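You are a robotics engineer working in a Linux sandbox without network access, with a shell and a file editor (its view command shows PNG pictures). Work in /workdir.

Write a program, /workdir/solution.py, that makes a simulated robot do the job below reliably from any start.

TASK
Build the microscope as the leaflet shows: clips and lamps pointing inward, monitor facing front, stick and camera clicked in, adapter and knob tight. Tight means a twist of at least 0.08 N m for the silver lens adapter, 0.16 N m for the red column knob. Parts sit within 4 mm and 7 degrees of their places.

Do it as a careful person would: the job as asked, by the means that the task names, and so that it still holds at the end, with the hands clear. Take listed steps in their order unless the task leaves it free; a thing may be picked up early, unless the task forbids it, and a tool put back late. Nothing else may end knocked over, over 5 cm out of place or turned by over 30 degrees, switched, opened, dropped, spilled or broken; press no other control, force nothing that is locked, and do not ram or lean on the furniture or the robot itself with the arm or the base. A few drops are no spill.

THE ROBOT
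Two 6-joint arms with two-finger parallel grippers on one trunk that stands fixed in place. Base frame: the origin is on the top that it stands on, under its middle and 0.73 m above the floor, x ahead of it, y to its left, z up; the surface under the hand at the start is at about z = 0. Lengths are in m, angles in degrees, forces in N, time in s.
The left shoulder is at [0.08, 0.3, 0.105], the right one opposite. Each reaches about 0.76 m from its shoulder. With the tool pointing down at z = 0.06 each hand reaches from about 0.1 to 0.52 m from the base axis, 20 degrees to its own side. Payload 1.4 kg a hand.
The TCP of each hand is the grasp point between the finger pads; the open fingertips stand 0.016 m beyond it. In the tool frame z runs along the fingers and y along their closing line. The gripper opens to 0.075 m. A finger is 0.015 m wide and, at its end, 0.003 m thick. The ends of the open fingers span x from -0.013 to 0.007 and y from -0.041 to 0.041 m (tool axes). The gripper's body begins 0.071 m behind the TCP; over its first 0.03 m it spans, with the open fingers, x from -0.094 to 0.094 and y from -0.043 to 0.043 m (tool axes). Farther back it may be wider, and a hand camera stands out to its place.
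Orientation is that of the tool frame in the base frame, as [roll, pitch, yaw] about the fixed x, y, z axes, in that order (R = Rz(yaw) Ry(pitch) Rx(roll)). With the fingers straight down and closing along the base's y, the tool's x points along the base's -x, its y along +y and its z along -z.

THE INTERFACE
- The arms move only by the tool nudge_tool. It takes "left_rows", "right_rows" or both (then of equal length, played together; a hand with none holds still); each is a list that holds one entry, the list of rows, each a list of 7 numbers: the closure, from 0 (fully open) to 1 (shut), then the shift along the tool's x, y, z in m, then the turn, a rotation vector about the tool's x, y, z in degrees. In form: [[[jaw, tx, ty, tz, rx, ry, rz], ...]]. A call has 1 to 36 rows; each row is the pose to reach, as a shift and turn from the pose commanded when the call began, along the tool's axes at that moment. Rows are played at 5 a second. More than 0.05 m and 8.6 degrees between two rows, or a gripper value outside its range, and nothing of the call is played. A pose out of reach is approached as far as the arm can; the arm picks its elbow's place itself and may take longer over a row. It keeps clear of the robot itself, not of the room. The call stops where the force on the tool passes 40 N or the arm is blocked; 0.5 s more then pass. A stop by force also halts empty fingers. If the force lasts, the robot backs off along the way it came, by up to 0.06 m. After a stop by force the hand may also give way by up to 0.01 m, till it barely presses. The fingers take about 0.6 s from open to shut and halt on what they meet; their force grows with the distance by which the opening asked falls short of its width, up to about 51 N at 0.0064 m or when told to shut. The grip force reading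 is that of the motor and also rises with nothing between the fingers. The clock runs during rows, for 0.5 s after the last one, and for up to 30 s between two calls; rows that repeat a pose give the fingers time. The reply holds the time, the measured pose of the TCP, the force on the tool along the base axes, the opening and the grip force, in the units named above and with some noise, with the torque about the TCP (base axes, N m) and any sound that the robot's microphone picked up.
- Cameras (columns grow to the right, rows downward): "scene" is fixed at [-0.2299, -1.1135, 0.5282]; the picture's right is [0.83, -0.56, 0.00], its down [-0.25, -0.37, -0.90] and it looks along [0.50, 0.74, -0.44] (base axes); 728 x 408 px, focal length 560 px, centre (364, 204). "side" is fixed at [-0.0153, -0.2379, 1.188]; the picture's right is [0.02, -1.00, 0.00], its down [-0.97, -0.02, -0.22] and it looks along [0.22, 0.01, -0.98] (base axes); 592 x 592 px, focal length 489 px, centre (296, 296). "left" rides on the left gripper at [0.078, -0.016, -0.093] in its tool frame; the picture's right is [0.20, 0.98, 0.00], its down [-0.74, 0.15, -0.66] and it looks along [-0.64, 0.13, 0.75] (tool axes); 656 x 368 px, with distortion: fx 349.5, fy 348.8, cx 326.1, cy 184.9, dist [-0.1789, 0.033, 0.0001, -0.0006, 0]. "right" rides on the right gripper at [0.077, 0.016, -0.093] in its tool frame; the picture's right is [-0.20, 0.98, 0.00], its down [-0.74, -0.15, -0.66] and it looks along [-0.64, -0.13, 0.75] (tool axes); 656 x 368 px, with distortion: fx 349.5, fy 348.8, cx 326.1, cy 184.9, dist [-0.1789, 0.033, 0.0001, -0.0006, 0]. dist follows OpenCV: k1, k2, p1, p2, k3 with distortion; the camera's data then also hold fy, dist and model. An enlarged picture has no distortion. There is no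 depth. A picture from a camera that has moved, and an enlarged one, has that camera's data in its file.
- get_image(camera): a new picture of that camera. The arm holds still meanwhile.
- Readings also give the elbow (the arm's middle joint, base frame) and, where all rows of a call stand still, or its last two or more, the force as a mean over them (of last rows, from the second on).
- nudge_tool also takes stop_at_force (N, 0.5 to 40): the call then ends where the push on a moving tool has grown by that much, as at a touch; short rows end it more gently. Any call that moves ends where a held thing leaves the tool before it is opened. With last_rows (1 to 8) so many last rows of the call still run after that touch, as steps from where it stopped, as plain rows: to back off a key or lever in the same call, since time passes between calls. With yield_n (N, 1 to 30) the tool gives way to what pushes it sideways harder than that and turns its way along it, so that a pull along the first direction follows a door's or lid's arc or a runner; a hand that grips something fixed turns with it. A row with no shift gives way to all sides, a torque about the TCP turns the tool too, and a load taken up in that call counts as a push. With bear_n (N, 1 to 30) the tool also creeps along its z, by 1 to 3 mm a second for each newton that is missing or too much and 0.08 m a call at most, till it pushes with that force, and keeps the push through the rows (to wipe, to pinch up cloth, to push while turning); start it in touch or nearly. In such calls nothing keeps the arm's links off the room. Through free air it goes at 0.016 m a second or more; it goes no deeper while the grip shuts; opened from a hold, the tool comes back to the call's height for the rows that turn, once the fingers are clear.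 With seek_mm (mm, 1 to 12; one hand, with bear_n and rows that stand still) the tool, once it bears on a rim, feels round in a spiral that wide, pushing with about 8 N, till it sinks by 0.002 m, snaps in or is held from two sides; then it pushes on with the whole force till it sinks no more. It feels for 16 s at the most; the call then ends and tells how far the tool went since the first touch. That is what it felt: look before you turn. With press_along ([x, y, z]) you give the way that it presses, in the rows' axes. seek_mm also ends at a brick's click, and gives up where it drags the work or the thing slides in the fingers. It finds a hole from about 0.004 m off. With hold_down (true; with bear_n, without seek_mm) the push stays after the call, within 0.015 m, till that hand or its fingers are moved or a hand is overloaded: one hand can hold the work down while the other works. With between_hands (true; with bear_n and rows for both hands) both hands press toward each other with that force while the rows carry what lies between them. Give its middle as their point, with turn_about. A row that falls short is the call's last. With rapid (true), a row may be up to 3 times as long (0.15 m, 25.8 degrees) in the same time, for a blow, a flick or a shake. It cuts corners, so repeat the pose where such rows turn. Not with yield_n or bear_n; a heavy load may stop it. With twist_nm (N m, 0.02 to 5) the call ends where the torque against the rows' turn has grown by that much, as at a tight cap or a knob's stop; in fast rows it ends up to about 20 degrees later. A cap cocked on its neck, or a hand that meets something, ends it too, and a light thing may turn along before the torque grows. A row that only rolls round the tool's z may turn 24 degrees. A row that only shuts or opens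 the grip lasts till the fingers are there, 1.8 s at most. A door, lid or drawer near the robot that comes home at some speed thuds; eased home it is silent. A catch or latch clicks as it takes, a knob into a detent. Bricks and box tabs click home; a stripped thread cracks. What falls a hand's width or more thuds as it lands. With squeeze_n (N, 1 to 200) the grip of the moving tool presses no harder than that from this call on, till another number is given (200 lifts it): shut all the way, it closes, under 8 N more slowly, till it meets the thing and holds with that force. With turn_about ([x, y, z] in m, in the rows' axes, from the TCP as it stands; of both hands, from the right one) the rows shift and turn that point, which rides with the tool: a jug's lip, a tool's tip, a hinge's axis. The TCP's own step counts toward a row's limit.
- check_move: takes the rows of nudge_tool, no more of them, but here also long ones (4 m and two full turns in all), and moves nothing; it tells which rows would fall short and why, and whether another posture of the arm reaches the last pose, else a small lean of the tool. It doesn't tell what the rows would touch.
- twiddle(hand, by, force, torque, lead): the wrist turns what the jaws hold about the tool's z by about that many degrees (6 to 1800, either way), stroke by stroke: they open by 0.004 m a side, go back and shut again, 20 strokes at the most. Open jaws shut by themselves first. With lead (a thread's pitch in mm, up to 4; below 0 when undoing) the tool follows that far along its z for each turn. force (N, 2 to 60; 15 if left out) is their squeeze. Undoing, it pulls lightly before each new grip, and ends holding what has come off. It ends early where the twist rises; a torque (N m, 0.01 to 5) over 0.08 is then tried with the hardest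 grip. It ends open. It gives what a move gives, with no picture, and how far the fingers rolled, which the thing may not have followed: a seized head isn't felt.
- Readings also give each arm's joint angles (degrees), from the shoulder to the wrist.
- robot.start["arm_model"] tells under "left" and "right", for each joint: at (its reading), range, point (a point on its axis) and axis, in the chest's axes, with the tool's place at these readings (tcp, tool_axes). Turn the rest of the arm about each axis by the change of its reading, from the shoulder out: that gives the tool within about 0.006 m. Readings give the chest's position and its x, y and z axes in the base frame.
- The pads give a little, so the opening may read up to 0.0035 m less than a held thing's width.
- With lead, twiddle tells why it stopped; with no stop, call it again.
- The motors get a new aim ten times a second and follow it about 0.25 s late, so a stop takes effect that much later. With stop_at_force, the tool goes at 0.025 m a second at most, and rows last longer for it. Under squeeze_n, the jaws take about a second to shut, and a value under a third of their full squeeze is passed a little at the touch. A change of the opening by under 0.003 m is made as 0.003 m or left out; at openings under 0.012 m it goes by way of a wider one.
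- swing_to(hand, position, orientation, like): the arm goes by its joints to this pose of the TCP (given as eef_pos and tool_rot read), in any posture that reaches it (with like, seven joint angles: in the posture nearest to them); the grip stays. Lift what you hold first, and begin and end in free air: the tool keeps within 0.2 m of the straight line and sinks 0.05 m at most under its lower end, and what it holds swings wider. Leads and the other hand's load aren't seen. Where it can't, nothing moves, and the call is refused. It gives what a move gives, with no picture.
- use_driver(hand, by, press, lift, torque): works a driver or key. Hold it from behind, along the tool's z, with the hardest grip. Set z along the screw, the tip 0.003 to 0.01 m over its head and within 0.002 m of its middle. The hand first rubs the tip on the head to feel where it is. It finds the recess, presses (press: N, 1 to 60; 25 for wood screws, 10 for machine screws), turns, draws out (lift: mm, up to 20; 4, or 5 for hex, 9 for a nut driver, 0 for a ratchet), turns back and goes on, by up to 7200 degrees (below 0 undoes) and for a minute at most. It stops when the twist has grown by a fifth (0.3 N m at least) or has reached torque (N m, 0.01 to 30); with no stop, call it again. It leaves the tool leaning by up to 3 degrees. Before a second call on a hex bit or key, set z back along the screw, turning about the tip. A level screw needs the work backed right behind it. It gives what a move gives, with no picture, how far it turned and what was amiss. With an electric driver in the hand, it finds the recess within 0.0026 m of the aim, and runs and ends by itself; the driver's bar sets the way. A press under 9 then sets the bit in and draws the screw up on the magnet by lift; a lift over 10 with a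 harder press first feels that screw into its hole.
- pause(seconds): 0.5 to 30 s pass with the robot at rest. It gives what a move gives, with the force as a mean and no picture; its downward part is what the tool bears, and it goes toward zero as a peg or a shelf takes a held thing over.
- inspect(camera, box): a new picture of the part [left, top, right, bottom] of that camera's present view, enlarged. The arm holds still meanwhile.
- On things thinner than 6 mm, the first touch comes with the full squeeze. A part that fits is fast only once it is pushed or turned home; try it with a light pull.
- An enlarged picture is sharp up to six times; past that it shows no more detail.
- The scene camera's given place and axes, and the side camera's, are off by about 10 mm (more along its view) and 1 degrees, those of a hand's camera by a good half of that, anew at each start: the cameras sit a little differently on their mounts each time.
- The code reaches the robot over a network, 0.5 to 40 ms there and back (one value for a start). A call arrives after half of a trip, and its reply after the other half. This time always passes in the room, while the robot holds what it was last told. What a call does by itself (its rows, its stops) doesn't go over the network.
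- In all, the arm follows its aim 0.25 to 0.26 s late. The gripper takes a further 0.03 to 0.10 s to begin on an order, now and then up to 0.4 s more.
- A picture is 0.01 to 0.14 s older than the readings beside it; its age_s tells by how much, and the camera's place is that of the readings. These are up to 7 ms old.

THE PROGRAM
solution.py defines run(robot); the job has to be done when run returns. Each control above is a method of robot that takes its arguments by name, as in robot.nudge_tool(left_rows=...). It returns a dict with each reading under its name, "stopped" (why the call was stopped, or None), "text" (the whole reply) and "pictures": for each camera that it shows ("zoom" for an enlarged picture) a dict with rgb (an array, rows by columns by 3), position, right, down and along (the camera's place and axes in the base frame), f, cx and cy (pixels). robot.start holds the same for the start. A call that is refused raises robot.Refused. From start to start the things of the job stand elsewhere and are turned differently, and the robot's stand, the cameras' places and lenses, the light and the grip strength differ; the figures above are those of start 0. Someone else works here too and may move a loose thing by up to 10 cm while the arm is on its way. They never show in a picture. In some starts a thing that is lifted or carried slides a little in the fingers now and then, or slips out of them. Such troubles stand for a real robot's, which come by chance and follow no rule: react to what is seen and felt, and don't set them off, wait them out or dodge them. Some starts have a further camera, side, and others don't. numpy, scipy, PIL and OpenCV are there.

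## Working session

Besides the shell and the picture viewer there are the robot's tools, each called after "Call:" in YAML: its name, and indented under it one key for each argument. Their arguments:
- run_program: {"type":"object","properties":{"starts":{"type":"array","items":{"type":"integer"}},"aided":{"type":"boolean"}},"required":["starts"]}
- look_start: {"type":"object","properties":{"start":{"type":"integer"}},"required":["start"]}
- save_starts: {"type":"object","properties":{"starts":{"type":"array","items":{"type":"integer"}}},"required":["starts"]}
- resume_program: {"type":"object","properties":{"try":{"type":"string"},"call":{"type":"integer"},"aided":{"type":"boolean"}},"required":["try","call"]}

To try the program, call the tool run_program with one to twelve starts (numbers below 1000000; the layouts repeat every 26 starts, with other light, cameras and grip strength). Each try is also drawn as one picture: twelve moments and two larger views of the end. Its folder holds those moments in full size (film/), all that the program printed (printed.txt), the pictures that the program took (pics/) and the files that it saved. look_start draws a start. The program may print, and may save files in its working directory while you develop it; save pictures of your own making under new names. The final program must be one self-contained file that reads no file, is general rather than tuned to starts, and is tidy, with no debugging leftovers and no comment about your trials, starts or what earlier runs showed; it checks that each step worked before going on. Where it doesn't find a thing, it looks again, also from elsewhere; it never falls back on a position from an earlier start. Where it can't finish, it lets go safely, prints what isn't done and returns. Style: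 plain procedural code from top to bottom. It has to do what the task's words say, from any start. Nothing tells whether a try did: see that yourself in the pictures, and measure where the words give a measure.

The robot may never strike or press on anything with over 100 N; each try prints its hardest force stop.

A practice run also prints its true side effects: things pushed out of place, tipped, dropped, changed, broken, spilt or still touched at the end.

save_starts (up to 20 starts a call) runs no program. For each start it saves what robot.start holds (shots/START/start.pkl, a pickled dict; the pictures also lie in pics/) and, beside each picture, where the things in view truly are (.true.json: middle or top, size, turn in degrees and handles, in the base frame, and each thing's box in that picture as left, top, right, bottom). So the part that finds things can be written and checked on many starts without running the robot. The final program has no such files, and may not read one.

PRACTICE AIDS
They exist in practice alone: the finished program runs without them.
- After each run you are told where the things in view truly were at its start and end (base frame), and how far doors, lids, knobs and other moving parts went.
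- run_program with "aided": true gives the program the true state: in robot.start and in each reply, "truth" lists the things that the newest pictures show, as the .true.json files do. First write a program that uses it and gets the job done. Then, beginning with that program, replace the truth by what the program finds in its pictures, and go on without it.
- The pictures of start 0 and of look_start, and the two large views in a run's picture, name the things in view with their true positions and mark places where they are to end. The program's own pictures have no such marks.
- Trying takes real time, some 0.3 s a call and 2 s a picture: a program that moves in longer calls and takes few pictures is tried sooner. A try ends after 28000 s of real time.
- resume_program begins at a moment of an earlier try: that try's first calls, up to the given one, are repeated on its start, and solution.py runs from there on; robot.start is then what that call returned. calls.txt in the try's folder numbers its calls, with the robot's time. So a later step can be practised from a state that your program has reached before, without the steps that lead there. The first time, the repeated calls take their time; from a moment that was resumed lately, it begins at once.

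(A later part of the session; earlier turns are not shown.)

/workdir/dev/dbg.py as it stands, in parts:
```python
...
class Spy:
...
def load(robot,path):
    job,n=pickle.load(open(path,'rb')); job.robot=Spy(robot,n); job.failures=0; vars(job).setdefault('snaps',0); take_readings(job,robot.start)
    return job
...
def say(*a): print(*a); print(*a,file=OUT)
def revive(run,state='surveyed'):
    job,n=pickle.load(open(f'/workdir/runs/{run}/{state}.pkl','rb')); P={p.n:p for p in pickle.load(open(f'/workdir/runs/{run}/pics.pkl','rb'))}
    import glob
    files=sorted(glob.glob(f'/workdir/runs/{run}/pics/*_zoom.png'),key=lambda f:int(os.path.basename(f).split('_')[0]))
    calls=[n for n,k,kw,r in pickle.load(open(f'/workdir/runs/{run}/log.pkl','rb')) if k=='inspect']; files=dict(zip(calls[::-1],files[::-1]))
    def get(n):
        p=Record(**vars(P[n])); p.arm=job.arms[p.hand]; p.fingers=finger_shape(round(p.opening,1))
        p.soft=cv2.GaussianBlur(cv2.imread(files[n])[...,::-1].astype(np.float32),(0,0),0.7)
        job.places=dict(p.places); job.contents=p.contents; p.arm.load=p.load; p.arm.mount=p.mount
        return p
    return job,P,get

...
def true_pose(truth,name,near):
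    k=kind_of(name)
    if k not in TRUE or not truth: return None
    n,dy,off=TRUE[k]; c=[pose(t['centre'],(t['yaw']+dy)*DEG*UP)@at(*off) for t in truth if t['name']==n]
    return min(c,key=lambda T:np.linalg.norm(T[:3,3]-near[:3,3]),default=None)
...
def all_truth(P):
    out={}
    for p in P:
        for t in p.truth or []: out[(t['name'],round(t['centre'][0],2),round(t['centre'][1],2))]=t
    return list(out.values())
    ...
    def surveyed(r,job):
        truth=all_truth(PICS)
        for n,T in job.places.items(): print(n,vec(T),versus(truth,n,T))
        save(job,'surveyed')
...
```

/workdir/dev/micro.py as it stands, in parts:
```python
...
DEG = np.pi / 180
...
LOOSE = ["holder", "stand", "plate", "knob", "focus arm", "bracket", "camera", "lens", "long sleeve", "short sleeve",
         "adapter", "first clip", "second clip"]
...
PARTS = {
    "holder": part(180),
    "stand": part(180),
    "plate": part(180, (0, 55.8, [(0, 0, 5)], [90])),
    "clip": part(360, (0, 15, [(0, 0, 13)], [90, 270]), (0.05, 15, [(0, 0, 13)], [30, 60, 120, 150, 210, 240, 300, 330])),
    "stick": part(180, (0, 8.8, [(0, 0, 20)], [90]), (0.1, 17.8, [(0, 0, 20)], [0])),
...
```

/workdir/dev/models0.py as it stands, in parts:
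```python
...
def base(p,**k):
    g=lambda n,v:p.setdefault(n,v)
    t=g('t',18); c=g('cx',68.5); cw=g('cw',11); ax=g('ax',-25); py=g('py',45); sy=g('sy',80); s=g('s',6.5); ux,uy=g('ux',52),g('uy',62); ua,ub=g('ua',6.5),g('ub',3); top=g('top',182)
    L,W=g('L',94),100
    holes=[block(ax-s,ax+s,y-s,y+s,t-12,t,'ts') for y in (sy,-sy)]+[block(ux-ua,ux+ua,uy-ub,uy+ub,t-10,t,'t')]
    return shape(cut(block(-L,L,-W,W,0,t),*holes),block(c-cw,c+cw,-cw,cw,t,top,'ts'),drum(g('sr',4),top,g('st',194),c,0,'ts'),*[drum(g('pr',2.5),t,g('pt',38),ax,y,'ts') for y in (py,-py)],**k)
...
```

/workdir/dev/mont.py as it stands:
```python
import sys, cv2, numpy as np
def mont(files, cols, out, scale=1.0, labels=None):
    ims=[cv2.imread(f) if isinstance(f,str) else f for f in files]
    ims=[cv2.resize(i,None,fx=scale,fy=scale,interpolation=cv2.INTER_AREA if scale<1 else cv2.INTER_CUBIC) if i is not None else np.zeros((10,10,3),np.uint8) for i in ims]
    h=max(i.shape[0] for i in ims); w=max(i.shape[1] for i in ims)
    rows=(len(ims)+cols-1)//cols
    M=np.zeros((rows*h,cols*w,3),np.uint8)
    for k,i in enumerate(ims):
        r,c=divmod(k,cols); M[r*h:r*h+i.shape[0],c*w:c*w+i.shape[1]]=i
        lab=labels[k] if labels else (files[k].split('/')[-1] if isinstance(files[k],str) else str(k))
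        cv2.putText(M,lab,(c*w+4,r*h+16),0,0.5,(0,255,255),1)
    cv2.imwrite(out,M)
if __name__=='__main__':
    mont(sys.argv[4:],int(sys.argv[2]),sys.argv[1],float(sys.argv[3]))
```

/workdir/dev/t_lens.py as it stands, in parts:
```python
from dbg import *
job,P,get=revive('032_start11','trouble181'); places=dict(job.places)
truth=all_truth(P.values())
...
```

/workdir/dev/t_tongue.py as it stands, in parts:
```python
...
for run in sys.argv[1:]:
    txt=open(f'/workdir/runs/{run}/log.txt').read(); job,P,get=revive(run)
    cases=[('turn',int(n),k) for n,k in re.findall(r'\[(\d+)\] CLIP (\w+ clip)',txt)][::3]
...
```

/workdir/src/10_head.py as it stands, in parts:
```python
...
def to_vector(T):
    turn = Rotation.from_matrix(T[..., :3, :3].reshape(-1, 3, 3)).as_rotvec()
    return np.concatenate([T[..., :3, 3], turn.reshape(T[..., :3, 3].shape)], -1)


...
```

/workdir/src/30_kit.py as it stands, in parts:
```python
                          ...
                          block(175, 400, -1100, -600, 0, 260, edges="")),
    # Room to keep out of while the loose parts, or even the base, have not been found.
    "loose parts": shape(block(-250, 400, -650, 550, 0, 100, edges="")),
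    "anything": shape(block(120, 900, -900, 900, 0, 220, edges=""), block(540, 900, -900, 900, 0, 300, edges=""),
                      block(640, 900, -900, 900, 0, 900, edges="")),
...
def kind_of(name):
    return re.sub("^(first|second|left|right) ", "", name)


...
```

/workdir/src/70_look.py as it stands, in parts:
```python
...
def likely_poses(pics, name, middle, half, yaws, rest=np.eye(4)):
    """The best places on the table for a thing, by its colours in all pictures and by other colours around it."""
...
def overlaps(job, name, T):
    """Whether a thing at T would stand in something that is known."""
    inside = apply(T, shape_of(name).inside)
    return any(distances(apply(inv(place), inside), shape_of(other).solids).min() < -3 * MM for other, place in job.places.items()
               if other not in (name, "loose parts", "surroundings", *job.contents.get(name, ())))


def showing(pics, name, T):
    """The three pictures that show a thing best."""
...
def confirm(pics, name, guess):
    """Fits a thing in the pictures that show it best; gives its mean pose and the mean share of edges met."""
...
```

```bash
cd /workdir; python3 - <<'E'
import pickle,numpy as np
for run,N,h,w in (('028_start20',124,'right','plate'),('028_start4',712,'right','bracket'),('028_start5',611,'right','bracket'),('032_start9',124,'right','plate')):
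    L=pickle.load(open(f'runs/{run}/log.pkl','rb')); print(run)
    for n,k,kw,r in L:
        if N-5<=n<=N+2 and k=='nudge_tool':
            t=[x for x in r.get('truth') or [] if w in x['name']]
            print(' ',n,len(list(kw.values())[0][0]),r['time_s'],r[h+'_eef_pos'],r[h+'_tool_rot'],r[h+'_opening'],r[h+'_gripper_force'],t and (t[0]['centre'],t[0]['yaw'],t[0]['tilt']))
E
grep -h "PLAN bracket\|PLAN plate" runs/02[789]*/log.txt runs/03*/log.txt | tr -s ' ' | tr '\n' ';'
```

```text
028_start20
  119 1 289.3 [0.2155, 0.1356, 0.0205] [179.9, 3.9, -60.2] 0.0712 0.0 ([0.222, 0.127, 0.005], -63.0, 0)
  120 1 290.0 [0.2155, 0.1356, 0.0205] [179.9, 3.9, -60.2] 0.0712 0.1 ([0.222, 0.127, 0.005], -63.0, 0)
  121 1 290.8 [0.2154, 0.1357, 0.0206] [179.9, 3.9, -60.2] 0.0712 0.1 ([0.222, 0.127, 0.005], -63.0, 0)
  122 3 292.1 [0.2151, 0.1354, 0.0209] [179.9, 4.0, -60.1] 0.0552 50.9 ([0.222, 0.127, 0.005], -63.0, 0)
  124 6 293.8 [0.2159, 0.1341, 0.0457] [179.6, 3.9, -60.2] 0.0 34.5 ([0.221, 0.126, 0.005], -63.0, 0)
  126 3 294.9 [0.216, 0.1341, 0.0458] [179.6, 3.9, -60.2] 0.01 0.0 ([0.221, 0.126, 0.005], -63.0, 0)
028_start4
  707 1 1204.4 [0.3728, -0.5641, 0.0214] [179.1, -8.8, 88.8] 0.04 0.0 ([0.375, -0.567, 0.011], -88.0, 0)
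  708 3 1205.7 [0.3727, -0.5641, 0.0214] [179.1, -8.8, 88.7] 0.0232 55.3 ([0.375, -0.567, 0.011], -88.0, 0)
  710 7 1207.9 [0.3738, -0.5623, 0.0458] [179.3, -8.9, 88.9] 0.0232 56.3 ([0.375, -0.566, 0.035], -88.0, 0)
  712 29 1210.4 [0.3944, -0.5534, 0.1547] [169.3, -0.7, 89.5] 0.0 43.0 ([0.392, -0.557, 0.011], -59.0, 0)
  714 3 1211.8 [0.3945, -0.5533, 0.1547] [169.3, -0.7, 89.5] 0.0099 0.1 ([0.392, -0.557, 0.011], -59.0, 0)
028_start5
  606 1 1069.9 [0.5448, -0.4481, 0.0167] [178.4, -4.6, -92.1] 0.0403 0.0 ([0.548, -0.409, 0.011], -92.0, 0)
  607 3 1071.2 [0.5454, -0.4487, 0.0166] [178.6, -4.6, -92.2] 0.0235 51.9 ([0.547, -0.409, 0.011], -92.0, 0)
  609 7 1073.5 [0.5389, -0.4471, 0.0291] [176.6, -4.3, -91.6] 0.0235 52.0 ([0.54, -0.408, 0.023], -92.0, 2)
  611 33 1075.6 [0.5542, -0.4586, 0.1336] [-166.9, -2.1, -98.1] 0.0 37.2 ([0.55, -0.421, 0.011], -94.0, 0)
  613 3 1077.0 [0.5535, -0.4584, 0.1298] [-167.4, -2.0, -98.0] 0.01 0.0 ([0.55, -0.421, 0.011], -94.0, 0)
032_start9
  119 1 277.8 [0.1443, -0.1167, 0.0201] [-179.8, -3.3, -126.6] 0.0716 0.1 ([0.139, -0.108, 0.005], -128.0, 0)
  120 3 279.1 [0.1445, -0.1167, 0.0201] [-179.8, -3.3, -126.6] 0.0551 52.3 ([0.139, -0.108, 0.005], -128.0, 0)
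  122 7 281.2 [0.1442, -0.1183, 0.048] [-179.6, -4.1, -126.5] 0.0551 51.7 ([0.139, -0.108, 0.032], -128.0, 1)
  124 35 289.7 [0.2355, -0.3119, 0.0778] [-176.3, -1.0, 91.8] 0.0133 52.0 ([0.249, -0.32, 0.045], 90.0, 52)
  126 3 291.1 [0.231, -0.311, 0.0701] [-174.9, -1.6, 91.6] 0.0232 0.0 ([0.246, -0.32, 0.043], 90.0, 43)
 [117] PLAN plate 0.00 l+0; [1124] PLAN bracket 0.34 l+36; [108] PLAN plate 0.00 r+0; [135] PLAN plate 0.00 r+0; [643] PLAN bracket 0.04 r+36; [109] PLAN plate 0.00 r+0; [695] PLAN bracket 0.58 r-12>l+72; [722] PLAN bracket 0.59 r+0>l+90; [752] PLAN bracket 0.00 l+90; [110] PLAN plate 0.00 r+0; [593] PLAN bracket 1.55 r-6>l+72; [621] PLAN bracket inf l+102; [622] PLAN bracket inf l+102; [623] PLAN bracket inf l+102; [624] PLAN bracket inf l+102; [625] PLAN bracket inf l+102; [626] PLAN bracket inf l+102; [627] PLAN bracket inf l+102; [114] PLAN plate 0.00 l+0; [887] PLAN bracket 0.34 l+36; [144] PLAN plate 0.00 r+0; [793] PLAN bracket 0.05 r+36; [807] PLAN bracket 0.99 r-24_; [833] PLAN bracket 0.11 r+36; [114] PLAN plate 0.01 l+6; [730] PLAN bracket 0.04 r+36; [742] PLAN bracket 0.29 r-30; [109] PLAN plate 0.00 r+0; [737] PLAN bracket 0.60 r+0>l+90; [773] PLAN bracket 0.00 l+90; [143] PLAN plate 0.00 r+0; [648] PLAN bracket 1.08 r+6_; [779] PLAN bracket 0.58 r+24>l+72; [810] PLAN bracket 0.00 l+72; [109] PLAN plate 0.00 r+0; [623] PLAN bracket 0.59 r+0>l+90; [636] PLAN bracket 0.61 r+6>l+96; [665] PLAN bracket 0.00 l+96; [109] PLAN plate 0.00 r+0;
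```

```bash
cd /workdir; ls runs/032_start9/fits | tail -12; python3 - <<'E'
import cv2,glob,numpy as np,os
fs=sorted(glob.glob('/workdir/runs/032_start9/pics/*_zoom.png'),key=lambda f:int(os.path.basename(f).split('_')[0]))
fs=[f for f in fs if int(os.path.basename(f).split('_')[0])>124][:4]
ims=[cv2.resize(cv2.imread(f),(656,372)) for f in fs]
cv2.imwrite('/workdir/tmp/a.jpg',np.vstack([np.hstack(ims[:2]),np.hstack(ims[2:])]))
E
```

```text
0115_plate.jpg
0121_plate.jpg
0123_plate.jpg
0125_trouble.jpg
0168_trouble.jpg
0209_trouble.jpg
0249_trouble.jpg
0288_trouble.jpg
0328_trouble.jpg
0368_trouble.jpg
0409_trouble.jpg
0410_trouble.jpg
```

View /workdir/tmp/a.jpg

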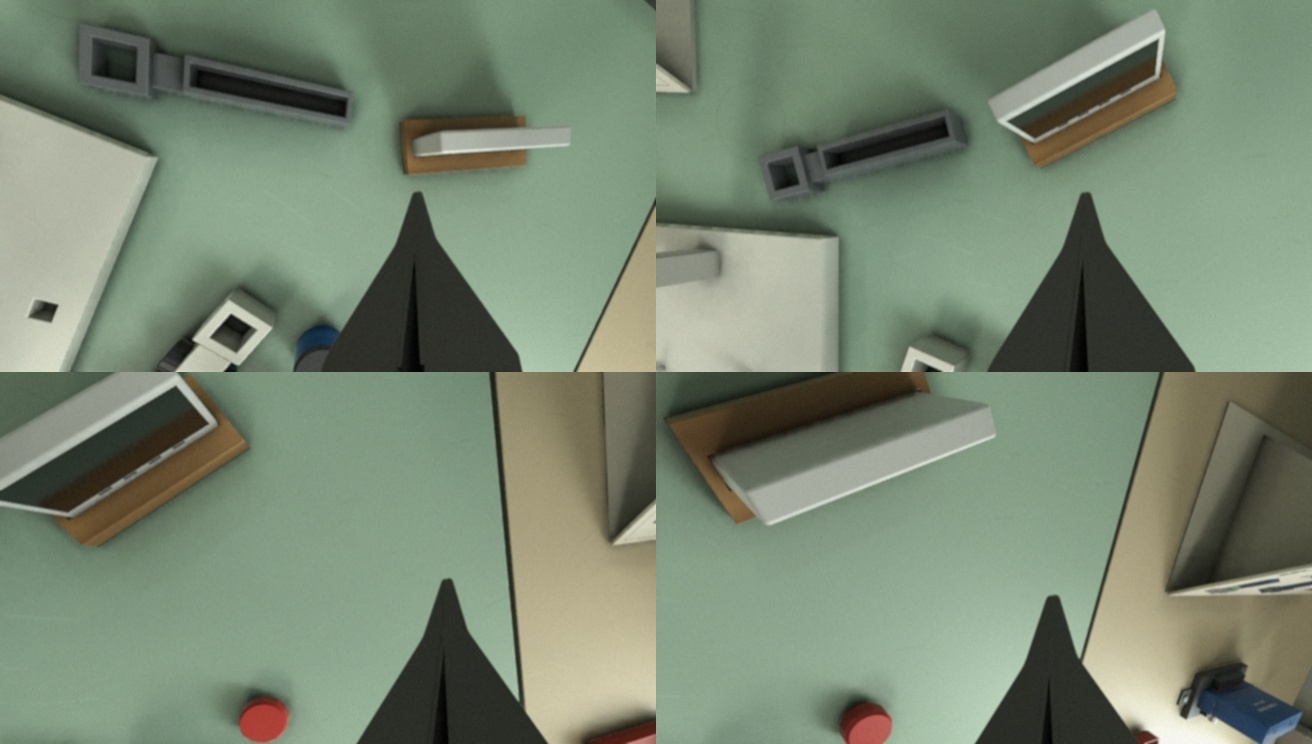

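```bash
cd /workdir/dev; cat > t_survey.py <<'E'
from dbg import *
import re
for run in sys.argv[1:]:
    job,P,get=revive(run,'surveyed' if os.path.exists(f'/workdir/runs/{run}/surveyed.pkl') else 'trouble181'); places=dict(job.places)
    ns=[n for n,p in P.items() if 'holder' not in p.places and 'loose parts' in p.places and 'anything' not in p.places]
    txt=open(f'/workdir/runs/{run}/log.txt').read(); last=max(int(n) for n in re.findall(r'\[(\d+)\] . base',txt[:txt.index('\nbase')]))
    ns=[n for n in ns if n>last][:16]; truth=all_truth([p for n,p in P.items() if n<=ns[-1]])
    pics=[get(n) for n in ns]; job.places=dict(P[ns[-1]].places); base=job.places['base']; o=[]
    for name in LOOSE:
        turn=PARTS[kind_of(name)].turn
        yaws=to_vector(base)[5]/DEG+(np.arange(-turn/2,turn/2,7.5) if turn else np.zeros(1))
        g=[(T,mer) for T,mer in likely_poses(pics,name,base[:2,3]+(0.04,-0.06),(0.28,0.5),yaws) if not overlaps(job,name,T)]
        fits=[(*confirm(pics,name,T),mer) for T,mer in g[:10] if mer>g[0][1]-0.25]
        T,s,mer=max(fits,key=lambda f:f[1]+0.5*f[2]); W=true_pose(truth,name,T)
        other=max([f[1] for f in fits if np.linalg.norm((f[0]-T)[:3,3])>0.02 and not ('clip' in name and f[1]>0.4)],default=0)
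        bad='' if W is None or np.linalg.norm((W-T)[:2,3])<0.008 else ' WRONG'
        o.append(f'{name.replace(" ","")[:6]} {s:.2f}/{other:.2f}({len(showing(pics,name,T))}){bad}')
        job.places|={name:T}|{p:T@pl for p,pl in job.contents.get(name,{}).items()}
    print(run[4:],*o,flush=True)
E
(python3 t_survey.py 032_start11 032_start27 032_start36 032_start44 032_start6 032_start7 > ../tmp/s1.txt 2>&1 &  python3 t_survey.py 032_start8 032_start9 028_start1 028_start20 028_start4 028_start5 > ../tmp/s2.txt 2>&1; wait); cat ../tmp/s1.txt ../tmp/s2.txt
```

```text
start11 holder 0.39/0.10(2) stand 0.73/0.45(3) plate 0.75/0.00(2) knob 0.68/0.00(3) focusa 0.74/0.31(3) bracke 0.47/0.33(0) camera 0.35/0.22(3) WRONG lens 0.08/0.11(2) WRONG longsl 0.40/0.14(3) WRONG shorts 0.24/0.13(3) WRONG adapte 0.54/0.00(3) firstc 0.63/0.21(3) second 0.56/0.21(3)
start27 holder 0.47/0.11(3) stand 0.37/0.31(1) plate 0.73/0.00(3) knob 0.61/0.00(3) focusa 0.66/0.14(3) bracke 0.56/0.36(3) camera 0.64/0.29(3) lens 0.51/0.11(3) longsl 0.68/0.34(3) shorts 0.67/0.13(3) adapte 0.54/0.00(3) firstc 0.77/0.11(1) second 0.67/0.19(2)
start36 holder 0.53/0.31(2) stand 0.56/0.27(3) plate 0.00/0.00(0) knob 0.60/0.00(3) focusa 0.75/0.31(3) bracke 0.63/0.37(3) camera 0.64/0.15(3) lens 0.62/0.12(3) longsl 0.73/0.27(3) shorts 0.69/0.14(3) adapte 0.54/0.28(3) firstc 0.73/0.24(3) second 0.69/0.23(3)
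start44 holder 0.44/0.00(2) stand 0.57/0.41(2) plate 0.69/0.00(3) knob 0.59/0.00(3) focusa 0.78/0.15(2) bracke 0.64/0.25(0) camera 0.67/0.30(3) lens 0.62/0.13(3) longsl 0.70/0.22(3) shorts 0.67/0.08(3) adapte 0.58/0.13(3) firstc 0.63/0.10(3) second 0.59/0.10(3)
start6 holder 0.49/0.00(3) stand 0.58/0.38(3) plate 0.68/0.00(3) knob 0.62/0.00(3) focusa 0.76/0.30(3) bracke 0.53/0.35(1) camera 0.65/0.25(3) lens 0.58/0.12(3) longsl 0.69/0.43(3) shorts 0.71/0.14(3) adapte 0.64/0.00(2) firstc 0.66/0.12(3) second 0.59/0.12(2)
start7 holder 0.49/0.00(3) stand 0.51/0.35(3) plate 0.68/0.00(2) knob 0.60/0.00(2) focusa 0.70/0.31(3) bracke 0.14/0.00(0) WRONG camera 0.56/0.27(0) lens 0.55/0.11(2) longsl 0.77/0.29(3) shorts 0.58/0.00(3) adapte 0.56/0.00(3) firstc 0.63/0.13(3) second 0.58/0.20(3)
start8 holder 0.51/0.33(1) stand 0.46/0.27(3) plate 0.57/0.00(2) knob 0.53/0.00(3) focusa 0.64/0.13(3) bracke 0.46/0.34(3) camera 0.62/0.25(3) lens 0.46/0.11(3) longsl 0.65/0.13(3) shorts 0.71/0.13(3) adapte 0.42/0.12(3) firstc 0.72/0.25(2) second 0.60/0.25(3)
start9 holder 0.53/0.00(3) stand 0.50/0.36(3) plate 0.68/0.00(2) knob 0.55/0.00(3) focusa 0.63/0.23(3) bracke 0.47/0.12(3) camera 0.51/0.25(3) lens 0.48/0.14(3) longsl 0.59/0.29(3) shorts 0.69/0.22(3) adapte 0.45/0.09(3) firstc 0.65/0.14(3) second 0.62/0.14(3)
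start1 holder 0.48/0.11(3) stand 0.47/0.31(2) plate 0.72/0.00(3) knob 0.63/0.00(3) focusa 0.74/0.15(3) bracke 0.56/0.32(3) camera 0.61/0.22(3) lens 0.52/0.24(3) longsl 0.65/0.18(3) shorts 0.66/0.23(3) adapte 0.56/0.00(3) firstc 0.74/0.14(2) second 0.59/0.23(2)
start20 holder 0.55/0.14(1) stand 0.58/0.41(2) plate 0.75/0.00(3) knob 0.65/0.00(3) focusa 0.78/0.31(3) bracke 0.68/0.37(3) camera 0.71/0.15(3) lens 0.65/0.14(3) longsl 0.70/0.22(3) shorts 0.69/0.11(3) adapte 0.54/0.27(3) firstc 0.67/0.25(3) second 0.61/0.26(3)
start4 holder 0.64/0.00(2) stand 0.56/0.39(2) plate 0.74/0.00(3) knob 0.66/0.00(3) focusa 0.78/0.30(3) bracke 0.67/0.30(3) camera 0.66/0.25(3) lens 0.63/0.19(3) longsl 0.77/0.31(3) shorts 0.70/0.26(3) adapte 0.58/0.12(3) firstc 0.71/0.25(3) second 0.68/0.25(3)
start5 holder 0.33/0.00(1) stand 0.57/0.36(3) plate 0.72/0.00(1) knob 0.65/0.00(3) focusa 0.77/0.30(2) bracke 0.50/0.24(0) camera 0.60/0.27(3) lens 0.57/0.12(3) longsl 0.73/0.20(3) shorts 0.78/0.14(3) adapte 0.57/0.30(3) firstc 0.73/0.29(3) second 0.68/0.26(3)
```

```bash
cd /workdir; python3 - <<'E'
import cv2,numpy as np,glob
a=[cv2.resize(cv2.imread(f),(656,372)) for f in ['runs/032_start9/fits/0115_plate.jpg','runs/032_start9/fits/0168_trouble.jpg']]
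fs=sorted(glob.glob('/workdir/runs/032_start9/pics/*_zoom.png'),key=lambda f:int(f.split('/')[-1].split('_')[0]))
import pickle
calls=[n for n,k,kw,r in pickle.load(open('runs/032_start9/log.pkl','rb')) if k=='inspect']; F=dict(zip(calls[::-1],fs[::-1]))
b=[cv2.resize(cv2.imread(F[n]),(656,372)) for n in calls if n>125][:2]
cv2.imwrite('/workdir/tmp/a.jpg',np.vstack([np.hstack(a),np.hstack(b)]))
print([n for n in calls if 124<n<170])
E
```

```text
[131, 133, 135, 140, 142, 144, 149, 151, 153, 157, 159, 161, 163, 165, 167]
```

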